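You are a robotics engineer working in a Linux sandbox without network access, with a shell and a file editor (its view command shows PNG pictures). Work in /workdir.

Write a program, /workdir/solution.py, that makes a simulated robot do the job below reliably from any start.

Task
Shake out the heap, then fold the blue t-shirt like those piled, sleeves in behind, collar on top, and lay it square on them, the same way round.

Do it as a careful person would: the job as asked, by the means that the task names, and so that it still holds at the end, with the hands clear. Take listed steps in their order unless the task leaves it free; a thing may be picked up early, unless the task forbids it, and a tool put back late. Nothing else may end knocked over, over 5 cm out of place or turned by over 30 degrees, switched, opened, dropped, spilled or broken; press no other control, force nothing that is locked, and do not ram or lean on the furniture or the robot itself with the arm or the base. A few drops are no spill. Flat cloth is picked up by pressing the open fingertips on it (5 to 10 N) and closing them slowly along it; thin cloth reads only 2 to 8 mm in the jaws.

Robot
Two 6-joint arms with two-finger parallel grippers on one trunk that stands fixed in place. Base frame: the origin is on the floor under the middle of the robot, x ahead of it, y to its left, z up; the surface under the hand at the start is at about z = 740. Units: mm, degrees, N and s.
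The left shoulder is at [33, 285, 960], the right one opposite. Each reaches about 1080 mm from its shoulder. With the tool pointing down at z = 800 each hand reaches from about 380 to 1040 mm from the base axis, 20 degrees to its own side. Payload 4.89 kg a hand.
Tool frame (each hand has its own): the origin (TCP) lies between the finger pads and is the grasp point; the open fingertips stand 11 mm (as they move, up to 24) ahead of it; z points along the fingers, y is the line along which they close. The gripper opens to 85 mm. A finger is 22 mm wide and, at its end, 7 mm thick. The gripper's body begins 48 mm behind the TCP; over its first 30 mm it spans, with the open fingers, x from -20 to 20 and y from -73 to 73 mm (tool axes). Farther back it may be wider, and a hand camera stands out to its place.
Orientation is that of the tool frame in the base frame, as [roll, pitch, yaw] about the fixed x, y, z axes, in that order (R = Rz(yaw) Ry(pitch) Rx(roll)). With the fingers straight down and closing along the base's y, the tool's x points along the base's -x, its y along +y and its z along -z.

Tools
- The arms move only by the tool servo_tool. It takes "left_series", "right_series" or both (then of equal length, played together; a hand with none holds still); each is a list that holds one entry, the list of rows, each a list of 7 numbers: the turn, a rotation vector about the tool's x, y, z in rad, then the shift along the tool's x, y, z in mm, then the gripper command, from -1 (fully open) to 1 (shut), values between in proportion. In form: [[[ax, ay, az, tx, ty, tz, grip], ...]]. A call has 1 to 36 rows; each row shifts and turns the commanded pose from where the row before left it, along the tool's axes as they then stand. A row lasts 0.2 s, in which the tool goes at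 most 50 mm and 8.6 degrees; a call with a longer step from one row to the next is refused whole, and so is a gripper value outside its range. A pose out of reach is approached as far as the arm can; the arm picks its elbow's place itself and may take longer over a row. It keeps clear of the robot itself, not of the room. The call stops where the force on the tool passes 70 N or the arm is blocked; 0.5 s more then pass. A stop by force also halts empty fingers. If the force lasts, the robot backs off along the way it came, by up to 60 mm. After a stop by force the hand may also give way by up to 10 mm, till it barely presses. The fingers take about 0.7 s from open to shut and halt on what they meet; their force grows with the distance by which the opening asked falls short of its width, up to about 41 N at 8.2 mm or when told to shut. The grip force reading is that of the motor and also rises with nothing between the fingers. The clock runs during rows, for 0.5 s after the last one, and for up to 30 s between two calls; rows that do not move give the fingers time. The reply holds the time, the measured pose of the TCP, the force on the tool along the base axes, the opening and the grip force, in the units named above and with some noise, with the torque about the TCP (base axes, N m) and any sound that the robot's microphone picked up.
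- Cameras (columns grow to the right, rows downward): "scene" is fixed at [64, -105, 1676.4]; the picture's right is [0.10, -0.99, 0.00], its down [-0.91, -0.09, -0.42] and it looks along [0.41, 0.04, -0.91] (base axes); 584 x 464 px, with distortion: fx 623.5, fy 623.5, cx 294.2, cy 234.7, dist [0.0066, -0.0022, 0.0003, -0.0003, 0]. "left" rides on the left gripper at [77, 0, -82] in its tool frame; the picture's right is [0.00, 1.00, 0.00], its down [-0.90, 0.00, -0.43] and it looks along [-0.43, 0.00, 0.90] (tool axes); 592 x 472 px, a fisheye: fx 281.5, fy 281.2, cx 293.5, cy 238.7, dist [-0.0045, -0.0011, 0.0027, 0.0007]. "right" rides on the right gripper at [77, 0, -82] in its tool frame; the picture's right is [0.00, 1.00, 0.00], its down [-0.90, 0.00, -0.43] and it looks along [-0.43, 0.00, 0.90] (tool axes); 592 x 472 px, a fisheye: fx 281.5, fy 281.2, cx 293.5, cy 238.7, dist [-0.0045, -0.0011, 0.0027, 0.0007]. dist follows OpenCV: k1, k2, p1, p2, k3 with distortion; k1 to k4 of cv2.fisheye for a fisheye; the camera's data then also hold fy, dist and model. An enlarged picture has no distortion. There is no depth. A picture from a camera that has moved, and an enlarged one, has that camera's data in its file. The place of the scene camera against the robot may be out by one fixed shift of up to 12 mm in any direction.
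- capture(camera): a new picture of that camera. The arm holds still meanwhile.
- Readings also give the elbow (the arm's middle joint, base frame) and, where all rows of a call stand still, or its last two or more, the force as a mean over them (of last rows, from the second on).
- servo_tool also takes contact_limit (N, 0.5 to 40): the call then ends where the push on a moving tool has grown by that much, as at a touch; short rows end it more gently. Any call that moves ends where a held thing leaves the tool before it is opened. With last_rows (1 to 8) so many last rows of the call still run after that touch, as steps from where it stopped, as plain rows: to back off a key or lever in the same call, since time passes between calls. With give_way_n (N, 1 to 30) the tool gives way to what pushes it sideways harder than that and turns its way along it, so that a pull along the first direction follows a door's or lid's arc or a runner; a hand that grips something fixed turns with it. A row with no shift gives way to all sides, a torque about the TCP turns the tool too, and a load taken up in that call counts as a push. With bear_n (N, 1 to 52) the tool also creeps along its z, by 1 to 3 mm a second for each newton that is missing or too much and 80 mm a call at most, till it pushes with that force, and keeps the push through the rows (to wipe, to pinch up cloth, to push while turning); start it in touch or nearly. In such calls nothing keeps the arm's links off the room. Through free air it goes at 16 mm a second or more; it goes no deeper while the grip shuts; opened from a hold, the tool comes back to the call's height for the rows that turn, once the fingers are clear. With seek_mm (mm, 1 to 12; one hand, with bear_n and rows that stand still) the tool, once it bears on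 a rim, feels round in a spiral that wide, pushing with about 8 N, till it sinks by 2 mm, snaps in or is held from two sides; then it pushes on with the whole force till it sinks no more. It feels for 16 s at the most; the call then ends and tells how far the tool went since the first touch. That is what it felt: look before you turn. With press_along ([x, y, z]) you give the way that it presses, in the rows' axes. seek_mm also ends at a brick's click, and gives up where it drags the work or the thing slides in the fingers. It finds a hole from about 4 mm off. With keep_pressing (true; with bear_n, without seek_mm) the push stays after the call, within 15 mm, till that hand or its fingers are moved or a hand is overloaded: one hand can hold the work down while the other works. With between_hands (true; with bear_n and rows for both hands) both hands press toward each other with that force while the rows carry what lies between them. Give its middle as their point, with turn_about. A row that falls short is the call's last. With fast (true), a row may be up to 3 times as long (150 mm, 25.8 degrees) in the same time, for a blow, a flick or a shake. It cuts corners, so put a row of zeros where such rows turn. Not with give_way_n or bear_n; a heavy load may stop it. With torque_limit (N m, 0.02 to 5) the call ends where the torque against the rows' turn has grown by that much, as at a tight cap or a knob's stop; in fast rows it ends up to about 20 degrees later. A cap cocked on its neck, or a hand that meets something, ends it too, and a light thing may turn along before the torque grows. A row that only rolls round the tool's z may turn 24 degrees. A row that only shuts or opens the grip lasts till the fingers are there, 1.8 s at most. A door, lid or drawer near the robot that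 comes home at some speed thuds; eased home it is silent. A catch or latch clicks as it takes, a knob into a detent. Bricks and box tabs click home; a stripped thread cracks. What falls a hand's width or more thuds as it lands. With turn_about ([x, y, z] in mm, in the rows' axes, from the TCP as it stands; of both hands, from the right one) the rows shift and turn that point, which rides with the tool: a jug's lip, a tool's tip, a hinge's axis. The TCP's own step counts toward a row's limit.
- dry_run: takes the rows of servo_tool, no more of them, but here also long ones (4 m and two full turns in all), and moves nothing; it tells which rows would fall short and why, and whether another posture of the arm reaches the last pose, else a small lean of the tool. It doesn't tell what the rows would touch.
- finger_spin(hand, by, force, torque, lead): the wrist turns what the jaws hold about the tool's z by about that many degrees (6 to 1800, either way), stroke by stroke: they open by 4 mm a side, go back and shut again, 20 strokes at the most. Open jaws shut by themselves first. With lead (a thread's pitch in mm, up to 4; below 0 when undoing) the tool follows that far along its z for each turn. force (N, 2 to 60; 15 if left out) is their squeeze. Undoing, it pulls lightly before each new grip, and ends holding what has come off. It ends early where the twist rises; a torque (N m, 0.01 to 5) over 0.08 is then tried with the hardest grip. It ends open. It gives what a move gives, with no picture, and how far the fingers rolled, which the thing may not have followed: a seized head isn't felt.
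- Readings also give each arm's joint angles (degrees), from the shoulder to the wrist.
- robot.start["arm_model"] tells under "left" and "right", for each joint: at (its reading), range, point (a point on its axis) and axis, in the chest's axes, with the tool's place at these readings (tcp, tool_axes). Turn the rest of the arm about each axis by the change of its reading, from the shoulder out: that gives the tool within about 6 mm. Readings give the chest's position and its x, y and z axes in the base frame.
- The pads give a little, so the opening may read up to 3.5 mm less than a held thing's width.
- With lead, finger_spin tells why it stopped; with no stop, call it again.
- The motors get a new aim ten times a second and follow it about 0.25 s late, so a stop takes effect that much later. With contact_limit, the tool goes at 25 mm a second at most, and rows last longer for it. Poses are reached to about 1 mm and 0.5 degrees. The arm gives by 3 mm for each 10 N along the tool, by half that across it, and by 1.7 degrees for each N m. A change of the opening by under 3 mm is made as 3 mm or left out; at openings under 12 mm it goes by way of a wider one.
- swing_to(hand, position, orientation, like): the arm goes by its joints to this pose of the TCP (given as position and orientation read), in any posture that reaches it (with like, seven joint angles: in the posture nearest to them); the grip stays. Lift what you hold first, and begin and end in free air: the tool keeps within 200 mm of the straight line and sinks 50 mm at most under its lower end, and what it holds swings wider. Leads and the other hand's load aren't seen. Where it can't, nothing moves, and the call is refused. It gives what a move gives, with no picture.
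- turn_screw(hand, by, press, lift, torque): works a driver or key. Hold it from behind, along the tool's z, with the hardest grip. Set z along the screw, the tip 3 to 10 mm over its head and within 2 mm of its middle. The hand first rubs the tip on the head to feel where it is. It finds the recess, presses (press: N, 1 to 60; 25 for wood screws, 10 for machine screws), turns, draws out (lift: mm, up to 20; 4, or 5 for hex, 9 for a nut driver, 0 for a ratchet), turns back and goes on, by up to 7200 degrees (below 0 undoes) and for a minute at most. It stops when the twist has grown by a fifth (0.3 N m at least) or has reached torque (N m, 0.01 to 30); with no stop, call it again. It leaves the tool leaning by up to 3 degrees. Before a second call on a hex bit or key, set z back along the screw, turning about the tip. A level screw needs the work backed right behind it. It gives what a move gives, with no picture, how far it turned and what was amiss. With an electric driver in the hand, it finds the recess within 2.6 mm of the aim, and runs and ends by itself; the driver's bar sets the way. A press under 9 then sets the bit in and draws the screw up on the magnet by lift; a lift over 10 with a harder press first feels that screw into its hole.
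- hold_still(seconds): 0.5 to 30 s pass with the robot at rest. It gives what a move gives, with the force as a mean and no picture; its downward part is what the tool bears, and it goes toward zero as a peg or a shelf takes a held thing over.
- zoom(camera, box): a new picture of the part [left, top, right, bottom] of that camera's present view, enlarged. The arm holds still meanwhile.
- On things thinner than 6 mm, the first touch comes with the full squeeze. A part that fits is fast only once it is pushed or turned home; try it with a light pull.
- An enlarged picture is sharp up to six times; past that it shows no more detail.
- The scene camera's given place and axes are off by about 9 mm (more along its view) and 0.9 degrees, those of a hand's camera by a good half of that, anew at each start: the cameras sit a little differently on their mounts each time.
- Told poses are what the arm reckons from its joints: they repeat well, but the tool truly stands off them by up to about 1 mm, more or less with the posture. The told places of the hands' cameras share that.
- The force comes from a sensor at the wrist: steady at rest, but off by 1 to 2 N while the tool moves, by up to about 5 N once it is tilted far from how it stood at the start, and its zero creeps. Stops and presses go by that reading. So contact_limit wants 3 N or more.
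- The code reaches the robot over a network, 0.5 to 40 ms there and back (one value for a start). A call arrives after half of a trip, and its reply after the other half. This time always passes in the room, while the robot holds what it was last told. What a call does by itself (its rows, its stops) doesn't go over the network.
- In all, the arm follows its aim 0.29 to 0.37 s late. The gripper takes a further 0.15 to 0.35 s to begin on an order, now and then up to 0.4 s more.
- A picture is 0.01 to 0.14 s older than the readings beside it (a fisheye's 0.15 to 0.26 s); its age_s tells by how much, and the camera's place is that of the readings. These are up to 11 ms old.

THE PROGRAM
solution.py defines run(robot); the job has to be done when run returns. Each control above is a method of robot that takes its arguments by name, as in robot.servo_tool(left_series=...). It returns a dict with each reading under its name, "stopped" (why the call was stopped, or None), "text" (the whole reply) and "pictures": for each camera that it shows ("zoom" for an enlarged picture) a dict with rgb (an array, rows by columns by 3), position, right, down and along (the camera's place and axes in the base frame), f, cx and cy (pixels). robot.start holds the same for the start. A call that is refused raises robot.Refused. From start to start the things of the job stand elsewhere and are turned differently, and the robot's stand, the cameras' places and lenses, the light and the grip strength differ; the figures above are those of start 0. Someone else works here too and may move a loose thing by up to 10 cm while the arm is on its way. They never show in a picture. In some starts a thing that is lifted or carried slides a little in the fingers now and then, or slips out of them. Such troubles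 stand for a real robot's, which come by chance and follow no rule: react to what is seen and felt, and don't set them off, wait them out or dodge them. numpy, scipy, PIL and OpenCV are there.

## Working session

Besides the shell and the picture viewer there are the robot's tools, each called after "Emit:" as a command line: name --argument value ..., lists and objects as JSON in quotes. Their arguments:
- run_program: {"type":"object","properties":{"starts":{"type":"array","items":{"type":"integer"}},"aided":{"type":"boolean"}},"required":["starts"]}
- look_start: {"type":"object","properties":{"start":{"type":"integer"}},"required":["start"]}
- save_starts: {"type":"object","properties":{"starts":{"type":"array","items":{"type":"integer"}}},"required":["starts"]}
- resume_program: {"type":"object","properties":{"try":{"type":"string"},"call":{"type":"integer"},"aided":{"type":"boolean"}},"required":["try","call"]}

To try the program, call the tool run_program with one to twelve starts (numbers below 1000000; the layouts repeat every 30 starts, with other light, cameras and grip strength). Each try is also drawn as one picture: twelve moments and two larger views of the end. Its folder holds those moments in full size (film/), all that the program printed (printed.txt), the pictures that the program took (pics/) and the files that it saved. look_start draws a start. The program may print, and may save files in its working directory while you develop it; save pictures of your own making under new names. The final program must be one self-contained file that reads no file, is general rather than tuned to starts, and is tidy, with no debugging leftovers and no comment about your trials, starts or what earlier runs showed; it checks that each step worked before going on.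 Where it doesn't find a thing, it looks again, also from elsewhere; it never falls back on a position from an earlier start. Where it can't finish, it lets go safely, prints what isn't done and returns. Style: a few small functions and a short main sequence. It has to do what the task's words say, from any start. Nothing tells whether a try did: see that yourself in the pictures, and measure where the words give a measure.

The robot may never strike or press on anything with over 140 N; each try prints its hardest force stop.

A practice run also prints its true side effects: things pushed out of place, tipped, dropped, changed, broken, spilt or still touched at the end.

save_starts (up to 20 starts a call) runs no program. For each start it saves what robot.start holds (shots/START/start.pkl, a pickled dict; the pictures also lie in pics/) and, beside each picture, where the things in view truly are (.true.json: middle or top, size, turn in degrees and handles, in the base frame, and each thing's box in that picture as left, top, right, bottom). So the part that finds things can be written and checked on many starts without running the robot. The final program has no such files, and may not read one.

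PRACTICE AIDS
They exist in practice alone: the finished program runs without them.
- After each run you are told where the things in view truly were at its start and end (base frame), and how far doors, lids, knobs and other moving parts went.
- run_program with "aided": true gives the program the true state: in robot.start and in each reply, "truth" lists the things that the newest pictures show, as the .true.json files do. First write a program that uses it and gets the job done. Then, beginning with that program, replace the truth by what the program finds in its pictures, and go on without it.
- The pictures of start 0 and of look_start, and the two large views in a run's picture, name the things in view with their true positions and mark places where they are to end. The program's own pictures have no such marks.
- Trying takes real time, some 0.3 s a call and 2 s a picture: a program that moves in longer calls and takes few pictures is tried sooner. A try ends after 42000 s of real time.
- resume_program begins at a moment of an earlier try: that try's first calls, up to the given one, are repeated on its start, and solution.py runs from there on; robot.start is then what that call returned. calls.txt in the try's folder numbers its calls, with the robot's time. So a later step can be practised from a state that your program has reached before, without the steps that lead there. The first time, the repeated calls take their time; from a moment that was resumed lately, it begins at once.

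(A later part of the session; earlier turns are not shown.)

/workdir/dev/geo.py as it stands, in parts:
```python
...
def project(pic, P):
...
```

Emit:
run_program --starts '[0,1,2,4,5,6]' --aided true

```text
start 0: the program ran to its end; ended at 5 s after 3 calls; force stops 0; side effects: ts shirt is still touched; picture: runs/005_start0/film.png
truly, at the start (base frame, mm): blue works t-shirt middle [366.0, 9.0, 786.0], its own corners (two of the hem, then the upper outer ends) [[461.0, -40.0, 742.0], [431.0, -19.0, 741.0], [466.0, 42.0, 770.0], [464.0, 28.0, 744.0]], the middle of its top edge [309.0, 35.0, 819.0], 13% lying open; folded blue t-shirt middle [497.0, -412.0, 777.0], turned -73.0 degrees; folded blue t-shirt middle [508.0, -404.0, 757.0], turned -75.0 degrees; shirt board middle [492.0, -410.0, 744.0], turned -74.0 degrees
truly, at the end (base frame, mm): blue works t-shirt middle [366.0, 11.0, 782.0], its own corners (two of the hem, then the upper outer ends) [[461.0, -40.0, 742.0], [431.0, -19.0, 741.0], [466.0, 42.0, 770.0], [465.0, 29.0, 743.0]], the middle of its top edge [307.0, 36.0, 809.0], 12% lying open; folded blue t-shirt middle [497.0, -412.0, 777.0], turned -73.0 degrees; folded blue t-shirt middle [508.0, -404.0, 757.0], turned -75.0 degrees; shirt board middle [492.0, -410.0, 744.0], turned -74.0 degrees
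wall 14:32:17
#1 t=2.1 real 5.2 l [366.1   9.1 949.9] F[0.5, 0.0, 0.3] w85.3 gf0.0 r [ 520.5 -449.7 1200.2] F[0.5, 0.0, 0.6] w85.3 gf0.1  []
#2 t=4.1 real 98.5 l [366.    8.5 840.6] F[0.4, 0.2, 0.4] w65.5 gf0.1  []
#3 t=5.1 real 85.1 l [365.9   9.5 845.9] F[-0.1, 0.5, 1.0] w16.5 gf2.1  []
wall 14:35:26

start 1: the program ran to its end; ended at 8 s after 3 calls; force stops 0; side effects: ts shirt is still touched; picture: runs/005_start1/film.png
truly, at the start (base frame, mm): blue works t-shirt middle [716.0, 63.0, 786.0], its own corners (two of the hem, then the upper outer ends) [[823.0, 53.0, 742.0], [787.0, 60.0, 741.0], [797.0, 131.0, 770.0], [800.0, 117.0, 744.0]], the middle of its top edge [654.0, 66.0, 819.0], 12% lying open; folded blue t-shirt middle [793.0, -360.0, 777.0], turned -73.0 degrees; folded blue t-shirt middle [804.0, -352.0, 757.0], turned -75.0 degrees; shirt board middle [787.0, -358.0, 744.0], turned -74.0 degrees
truly, at the end (base frame, mm): blue works t-shirt middle [715.0, 62.0, 782.0], its own corners (two of the hem, then the upper outer ends) [[823.0, 53.0, 742.0], [787.0, 60.0, 741.0], [795.0, 130.0, 773.0], [800.0, 117.0, 744.0]], the middle of its top edge [647.0, 67.0, 805.0], 13% lying open; folded blue t-shirt middle [804.0, -352.0, 757.0], turned -75.0 degrees; folded blue t-shirt middle [793.0, -360.0, 777.0], turned -73.0 degrees; shirt board middle [787.0, -358.0, 744.0], turned -74.0 degrees
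wall 14:32:17
#1 t=2.4 real 4.9 l [715.9  63.8 950.1] F[0.7, -0.7, -0.4] w85.3 gf0.1 r [ 519.2 -449.8 1199.9] F[0.4, 0.5, 0.3] w85.3 gf0.1  []
#2 t=6.4 real 259.3 l [715.3  63.2 840.3] F[0.4, -0.1, 0.3] w7.2 gf31.6  []
#3 t=7.5 real 77.5 l [716.2  62.2 845.6] F[0.7, 0.2, -0.7] w7.2 gf32.0  []
wall 14:37:59

start 2: the program ran to its end; ended at 6 s after 3 calls; force stops 0; side effects: ts shirt is still touched; picture: runs/005_start2/film.png
truly, at the start (base frame, mm): blue works t-shirt middle [654.0, -13.0, 786.0], its own corners (two of the hem, then the upper outer ends) [[743.0, -73.0, 742.0], [715.0, -49.0, 741.0], [757.0, 8.0, 770.0], [754.0, -6.0, 744.0]], the middle of its top edge [601.0, 20.0, 818.0], 12% lying open; folded blue t-shirt middle [785.0, -366.0, 777.0], turned -77.0 degrees; folded blue t-shirt middle [797.0, -353.0, 757.0], turned -80.0 degrees
truly, at the end (base frame, mm): blue works t-shirt middle [655.0, -13.0, 783.0], its own corners (two of the hem, then the upper outer ends) [[743.0, -74.0, 742.0], [715.0, -49.0, 741.0], [758.0, 7.0, 769.0], [756.0, -6.0, 742.0]], the middle of its top edge [601.0, 14.0, 809.0], 12% lying open; folded blue t-shirt middle [797.0, -353.0, 757.0], turned -80.0 degrees; folded blue t-shirt middle [785.0, -366.0, 777.0], turned -77.0 degrees; shirt board middle [780.0, -363.0, 744.0], turned -79.0 degrees
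wall 14:32:18
#1 t=1.6 real 4.3 l [653.1 -14.  949.1] F[0.1, 0.1, -0.3] w85.2 gf0.0 r [ 519.5 -450.8 1199.3] F[0.3, 0.0, -0.7] w85.2 gf0.0  []
#2 t=4.6 real 187.7 l [655.  -12.8 840.5] F[-0.1, 0.6, 1.1] w8.5 gf21.7  []
#3 t=5.6 real 94.2 l [653.9 -13.1 846.2] F[-0.1, 0.6, -0.4] w8.5 gf22.1  []
wall 14:37:04

start 4: the program ran to its end; ended at 8 s after 3 calls; force stops 0; side effects: ts shirt is still touched; picture: runs/005_start4/film.png
truly, at the start (base frame, mm): blue works t-shirt middle [722.0, 132.0, 786.0], its own corners (two of the hem, then the upper outer ends) [[810.0, 72.0, 742.0], [783.0, 95.0, 741.0], [825.0, 152.0, 770.0], [822.0, 139.0, 744.0]], the middle of its top edge [669.0, 165.0, 819.0], 12% lying open; folded blue t-shirt middle [753.0, -200.0, 777.0], turned -81.0 degrees; folded blue t-shirt middle [766.0, -184.0, 757.0], turned -83.0 degrees; shirt board middle [748.0, -197.0, 744.0], turned -82.0 degrees
truly, at the end (base frame, mm): blue works t-shirt middle [723.0, 132.0, 783.0], its own corners (two of the hem, then the upper outer ends) [[811.0, 71.0, 742.0], [783.0, 95.0, 741.0], [826.0, 152.0, 769.0], [824.0, 138.0, 742.0]], the middle of its top edge [670.0, 162.0, 810.0], 13% lying open; folded blue t-shirt middle [766.0, -184.0, 757.0], turned -83.0 degrees; folded blue t-shirt middle [753.0, -200.0, 777.0], turned -81.0 degrees; shirt board middle [748.0, -197.0, 744.0], turned -82.0 degrees
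wall 14:32:17
#1 t=2.6 real 5.4 l [721.8 133.  950.9] F[0.0, 0.1, -0.3] w85.2 gf0.1 r [ 520.9 -449.2 1200.6] F[0.1, 0.1, 0.3] w85.2 gf0.1  []
#2 t=7.0 real 287.8 l [721.8 130.7 839.7] F[-0.4, 0.4, 0.8] w8.8 gf9.6  []
#3 t=8.2 real 95.8 l [722.6 132.8 845.6] F[0.0, 0.3, 0.2] w7.2 gf25.5  []
wall 14:38:46

start 5: the program ran to its end; ended at 6 s after 3 calls; force stops 0; side effects: ts shirt is still touched; picture: runs/005_start5/film.png
truly, at the start (base frame, mm): blue works t-shirt middle [662.0, 38.0, 786.0], its own corners (two of the hem, then the upper outer ends) [[756.0, -13.0, 742.0], [726.0, 8.0, 741.0], [762.0, 69.0, 770.0], [760.0, 55.0, 744.0]], the middle of its top edge [606.0, 65.0, 819.0], 12% lying open; folded blue t-shirt middle [685.0, -319.0, 777.0], turned -79.0 degrees; folded blue t-shirt middle [698.0, -305.0, 757.0], turned -81.0 degrees; shirt board middle [680.0, -316.0, 744.0], turned -80.0 degrees
truly, at the end (base frame, mm): blue works t-shirt middle [662.0, 38.0, 782.0], its own corners (two of the hem, then the upper outer ends) [[756.0, -13.0, 742.0], [726.0, 8.0, 741.0], [763.0, 68.0, 770.0], [762.0, 55.0, 743.0]], the middle of its top edge [604.0, 63.0, 810.0], 12% lying open; folded blue t-shirt middle [698.0, -305.0, 757.0], turned -81.0 degrees; folded blue t-shirt middle [685.0, -319.0, 777.0], turned -79.0 degrees; shirt board middle [680.0, -316.0, 744.0], turned -80.0 degrees
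wall 14:32:18
#1 t=2.2 real 5.5 l [662.2  39.2 950.4] F[0.0, 0.0, 0.0] w85.3 gf0.0 r [ 519.6 -449.9 1200. ] F[-0.1, -0.4, 0.9] w85.3 gf0.0  []
#2 t=5.0 real 160.5 l [661.2  37.5 839.3] F[-0.3, 0.2, 1.3] w8.2 gf12.9  []
#3 t=6.0 real 87.7 l [662.2  37.7 845.9] F[-0.1, 0.2, -0.1] w8.2 gf14.3  []
wall 14:36:31

start 6: the program ran to its end; ended at 8 s after 3 calls; force stops 0; side effects: ts shirt is still touched; picture: runs/005_start6/film.png
truly, at the start (base frame, mm): blue works t-shirt middle [679.0, 63.0, 786.0], its own corners (two of the hem, then the upper outer ends) [[779.0, 25.0, 742.0], [746.0, 42.0, 741.0], [774.0, 107.0, 770.0], [774.0, 93.0, 744.0]], the middle of its top edge [620.0, 82.0, 819.0], 13% lying open; folded blue t-shirt middle [713.0, -365.0, 777.0], turned -81.0 degrees; folded blue t-shirt middle [727.0, -349.0, 757.0], turned -83.0 degrees; shirt board middle [708.0, -362.0, 744.0], turned -82.0 degrees
truly, at the end (base frame, mm): blue works t-shirt middle [679.0, 62.0, 782.0], its own corners (two of the hem, then the upper outer ends) [[779.0, 25.0, 742.0], [746.0, 42.0, 741.0], [774.0, 107.0, 771.0], [776.0, 93.0, 743.0]], the middle of its top edge [617.0, 78.0, 809.0], 13% lying open; folded blue t-shirt middle [727.0, -349.0, 757.0], turned -83.0 degrees; folded blue t-shirt middle [713.0, -365.0, 777.0], turned -81.0 degrees; shirt board middle [708.0, -362.0, 744.0], turned -82.0 degrees
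wall 14:32:17
#1 t=2.4 real 5.8 l [678.6  63.4 950.7] F[0.1, 0.1, -0.1] w85.1 gf0.1 r [ 519.9 -450.4 1200.2] F[0.3, 0.3, 0.3] w85.1 gf0.1  []
#2 t=7.2 real 329.7 l [679.   63.2 839.3] F[-0.3, 0.2, 1.0] w6.4 gf23.7  []
#3 t=8.3 real 85.3 l [678.9  62.7 845.7] F[-0.3, 0.2, -0.4] w6.4 gf24.2  []
wall 14:39:18
```

```bash
cd /workdir; for d in $(ls -d runs/* | tail -6); do echo $d; cat $d/printed.txt; done
```

```text
runs/005_start0
wall 14:32:17
#1 t=2.1 real 5.2 l [366.1   9.1 949.9] F[0.5, 0.0, 0.3] w85.3 gf0.0 r [ 520.5 -449.7 1200.2] F[0.5, 0.0, 0.6] w85.3 gf0.1  []
#2 t=4.1 real 98.5 l [366.    8.5 840.6] F[0.4, 0.2, 0.4] w65.5 gf0.1  []
#3 t=5.1 real 85.1 l [365.9   9.5 845.9] F[-0.1, 0.5, 1.0] w16.5 gf2.1  []
wall 14:35:26
runs/005_start1
wall 14:32:17
#1 t=2.4 real 4.9 l [715.9  63.8 950.1] F[0.7, -0.7, -0.4] w85.3 gf0.1 r [ 519.2 -449.8 1199.9] F[0.4, 0.5, 0.3] w85.3 gf0.1  []
#2 t=6.4 real 259.3 l [715.3  63.2 840.3] F[0.4, -0.1, 0.3] w7.2 gf31.6  []
#3 t=7.5 real 77.5 l [716.2  62.2 845.6] F[0.7, 0.2, -0.7] w7.2 gf32.0  []
wall 14:37:59
runs/005_start2
wall 14:32:18
#1 t=1.6 real 4.3 l [653.1 -14.  949.1] F[0.1, 0.1, -0.3] w85.2 gf0.0 r [ 519.5 -450.8 1199.3] F[0.3, 0.0, -0.7] w85.2 gf0.0  []
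#2 t=4.6 real 187.7 l [655.  -12.8 840.5] F[-0.1, 0.6, 1.1] w8.5 gf21.7  []
#3 t=5.6 real 94.2 l [653.9 -13.1 846.2] F[-0.1, 0.6, -0.4] w8.5 gf22.1  []
wall 14:37:04
runs/005_start4
wall 14:32:17
#1 t=2.6 real 5.4 l [721.8 133.  950.9] F[0.0, 0.1, -0.3] w85.2 gf0.1 r [ 520.9 -449.2 1200.6] F[0.1, 0.1, 0.3] w85.2 gf0.1  []
#2 t=7.0 real 287.8 l [721.8 130.7 839.7] F[-0.4, 0.4, 0.8] w8.8 gf9.6  []
#3 t=8.2 real 95.8 l [722.6 132.8 845.6] F[0.0, 0.3, 0.2] w7.2 gf25.5  []
wall 14:38:46
runs/005_start5
wall 14:32:18
#1 t=2.2 real 5.5 l [662.2  39.2 950.4] F[0.0, 0.0, 0.0] w85.3 gf0.0 r [ 519.6 -449.9 1200. ] F[-0.1, -0.4, 0.9] w85.3 gf0.0  []
#2 t=5.0 real 160.5 l [661.2  37.5 839.3] F[-0.3, 0.2, 1.3] w8.2 gf12.9  []
#3 t=6.0 real 87.7 l [662.2  37.7 845.9] F[-0.1, 0.2, -0.1] w8.2 gf14.3  []
wall 14:36:31
runs/005_start6
wall 14:32:17
#1 t=2.4 real 5.8 l [678.6  63.4 950.7] F[0.1, 0.1, -0.1] w85.1 gf0.1 r [ 519.9 -450.4 1200.2] F[0.3, 0.3, 0.3] w85.1 gf0.1  []
#2 t=7.2 real 329.7 l [679.   63.2 839.3] F[-0.3, 0.2, 1.0] w6.4 gf23.7  []
#3 t=8.3 real 85.3 l [678.9  62.7 845.7] F[-0.3, 0.2, -0.4] w6.4 gf24.2  []
wall 14:39:18
```

```bash
cd /workdir; cat > dev/kin.py <<'E'
import numpy as np
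from scipy.spatial.transform import Rotation as Rot
class Arm:
    def __init__(s,m,chest=(0,0,960)):
        k=[0,1,3,4,5,6]
        s.at=np.radians(np.array(m['at'])[k]); s.rng=np.radians(np.array(m['range'])[k])
        s.pt=np.array(m['point'])[k]+chest; s.ax=np.array(m['axis'])[k]; s.ax/=np.linalg.norm(s.ax,axis=1)[:,None]
        s.tcp=np.array(m['tcp'])+chest; s.R=Rot.from_matrix(np.array(m['tool_axes']).T).as_matrix()
    def fk(s,q):
        R=np.eye(3);t=np.zeros(3);P=[];A=[]
        for i in range(6):
            P.append(R@s.pt[i]+t);A.append(R@s.ax[i])
            r=Rot.from_rotvec(s.ax[i]*(q[i]-s.at[i])).as_matrix()
            t=t+R@(s.pt[i]-r@s.pt[i]);R=R@r
        return R@s.tcp+t,R@s.R,np.array(P),np.array(A)
    def ik(s,p,R,q,it=40):
        q=q.copy()
        for _ in range(it):
            x,Q,P,A=s.fk(q)
            e=np.r_[p-x,300*Rot.from_matrix(R@Q.T).as_rotvec()]
            if np.abs(e).max()<.2:break
            J=np.vstack([np.cross(A,x-P).T,300*A.T])
            d=np.linalg.solve(J.T@J+100*np.eye(6),J.T@e); d*=min(1,.3/np.abs(d).max())
            q=np.clip(q+d,s.rng[:,0],s.rng[:,1])
        return q,np.abs(e).max(),P
E
cat > dev/t1.py <<'E'
import pickle,sys,json; sys.path.insert(0,'dev')
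from kin import *; from geo import *
np.set_printoptions(precision=1,suppress=True)
d=pickle.load(open('shots/0/start.pkl','rb'))
for h in('left','right'):
    a=Arm(d['arm_model'][h])
    x,R,P,A=a.fk(np.radians([0,0,90,90,90,0])); print(h,x,R,P,A,sep='\n')
    x,R,P,A=a.fk(np.radians([0,0,0,0,90,0])); print(h,x,R,P,A,sep='\n')
ims=[]
for s,c in((3,'scene'),(7,'scene'),(0,'right')):
    d=pickle.load(open(f'shots/{s}/start.pkl','rb'))
    t=[t for t in json.load(open(f'shots/{s}/pics/000_{c}.true.json'))['things'] if 'folded' in t['name'] and t['centre'][2]>770][0]
    a=np.radians(t['yaw']+90);u=np.array([np.cos(a),np.sin(a),0]);n=np.array([-u[1],u[0],0])
    U,N=np.meshgrid(np.arange(250,-250,-.75),np.arange(200,-200,-.75),indexing='ij')
    P=np.array([*t['centre'][:2],784])+U[...,None]*u+N[...,None]*n
    x,y,ok=project(d['pictures'][c],P)
    im=cv2.remap(d['pictures'][c]['rgb'],x.astype('f4'),y.astype('f4'),cv2.INTER_CUBIC)[:,:,::-1].copy()
    cv2.rectangle(im,(int(57/.75),int(64/.75)),(int(343/.75),int(436/.75)),(0,0,255),1)
    ims.append(im)
cv2.imwrite('out/m.png',np.hstack(ims))
E
python3 dev/t1.py
```

```text
left
[ 552.  286. 1143.]
[[-1. -0.  0.]
 [-0.  1. -0.]
 [-0. -0. -1.]]
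[[  60.   420.   960. ]
 [  60.   282.   960. ]
 [  59.9  413.  1385. ]
 [ 451.9  413.  1385.1]
 [ 452.   286.1 1385.1]
 [ 552.   286.  1285.1]]
[[ 0.  0. -1.]
 [-0.  1.  0.]
 [-0.  1.  0.]
 [ 0. -1.  0.]
 [ 1.  0.  0.]
 [-0.  0.  1.]]
left
[ 159.9  286.  1534.9]
[[-1. -0.  0.]
 [-0.  1. -0.]
 [-0. -0. -1.]]
[[  60.   420.   960. ]
 [  60.   282.   960. ]
 [  59.9  413.  1385. ]
 [  59.8  413.  1777. ]
 [  59.8  286.  1777. ]
 [ 159.9  286.  1677. ]]
[[ 0.  0. -1.]
 [-0.  1.  0.]
 [-0.  1.  0.]
 [ 0. -1. -0.]
 [ 1.  0.  0.]
 [-0.  0.  1.]]
right
[ 552.  -286.  1142.9]
[[-1.  0. -0.]
 [ 0.  1.  0.]
 [ 0.  0. -1.]]
[[  60.  -420.   960. ]
 [  60.  -282.   960. ]
 [  60.  -413.  1385. ]
 [ 452.  -413.  1385. ]
 [ 452.  -286.  1385. ]
 [ 552.1 -286.  1284.9]]
[[ 0.  0.  1.]
 [ 0.  1.  0.]
 [ 0.  1.  0.]
 [-0. -1. -0.]
 [-1.  0.  0.]
 [-0.  0. -1.]]
right
[ 160. -286. 1535.]
[[-1.  0. -0.]
 [ 0.  1.  0.]
 [ 0.  0. -1.]]
[[  60.  -420.   960. ]
 [  60.  -282.   960. ]
 [  60.  -413.  1385. ]
 [  60.  -413.  1777.1]
 [  60.  -286.  1777.1]
 [ 160.1 -286.  1677. ]]
[[ 0.  0.  1.]
 [ 0.  1.  0.]
 [ 0.  1.  0.]
 [-0. -1.  0.]
 [-1.  0.  0.]
 [-0.  0. -1.]]
```

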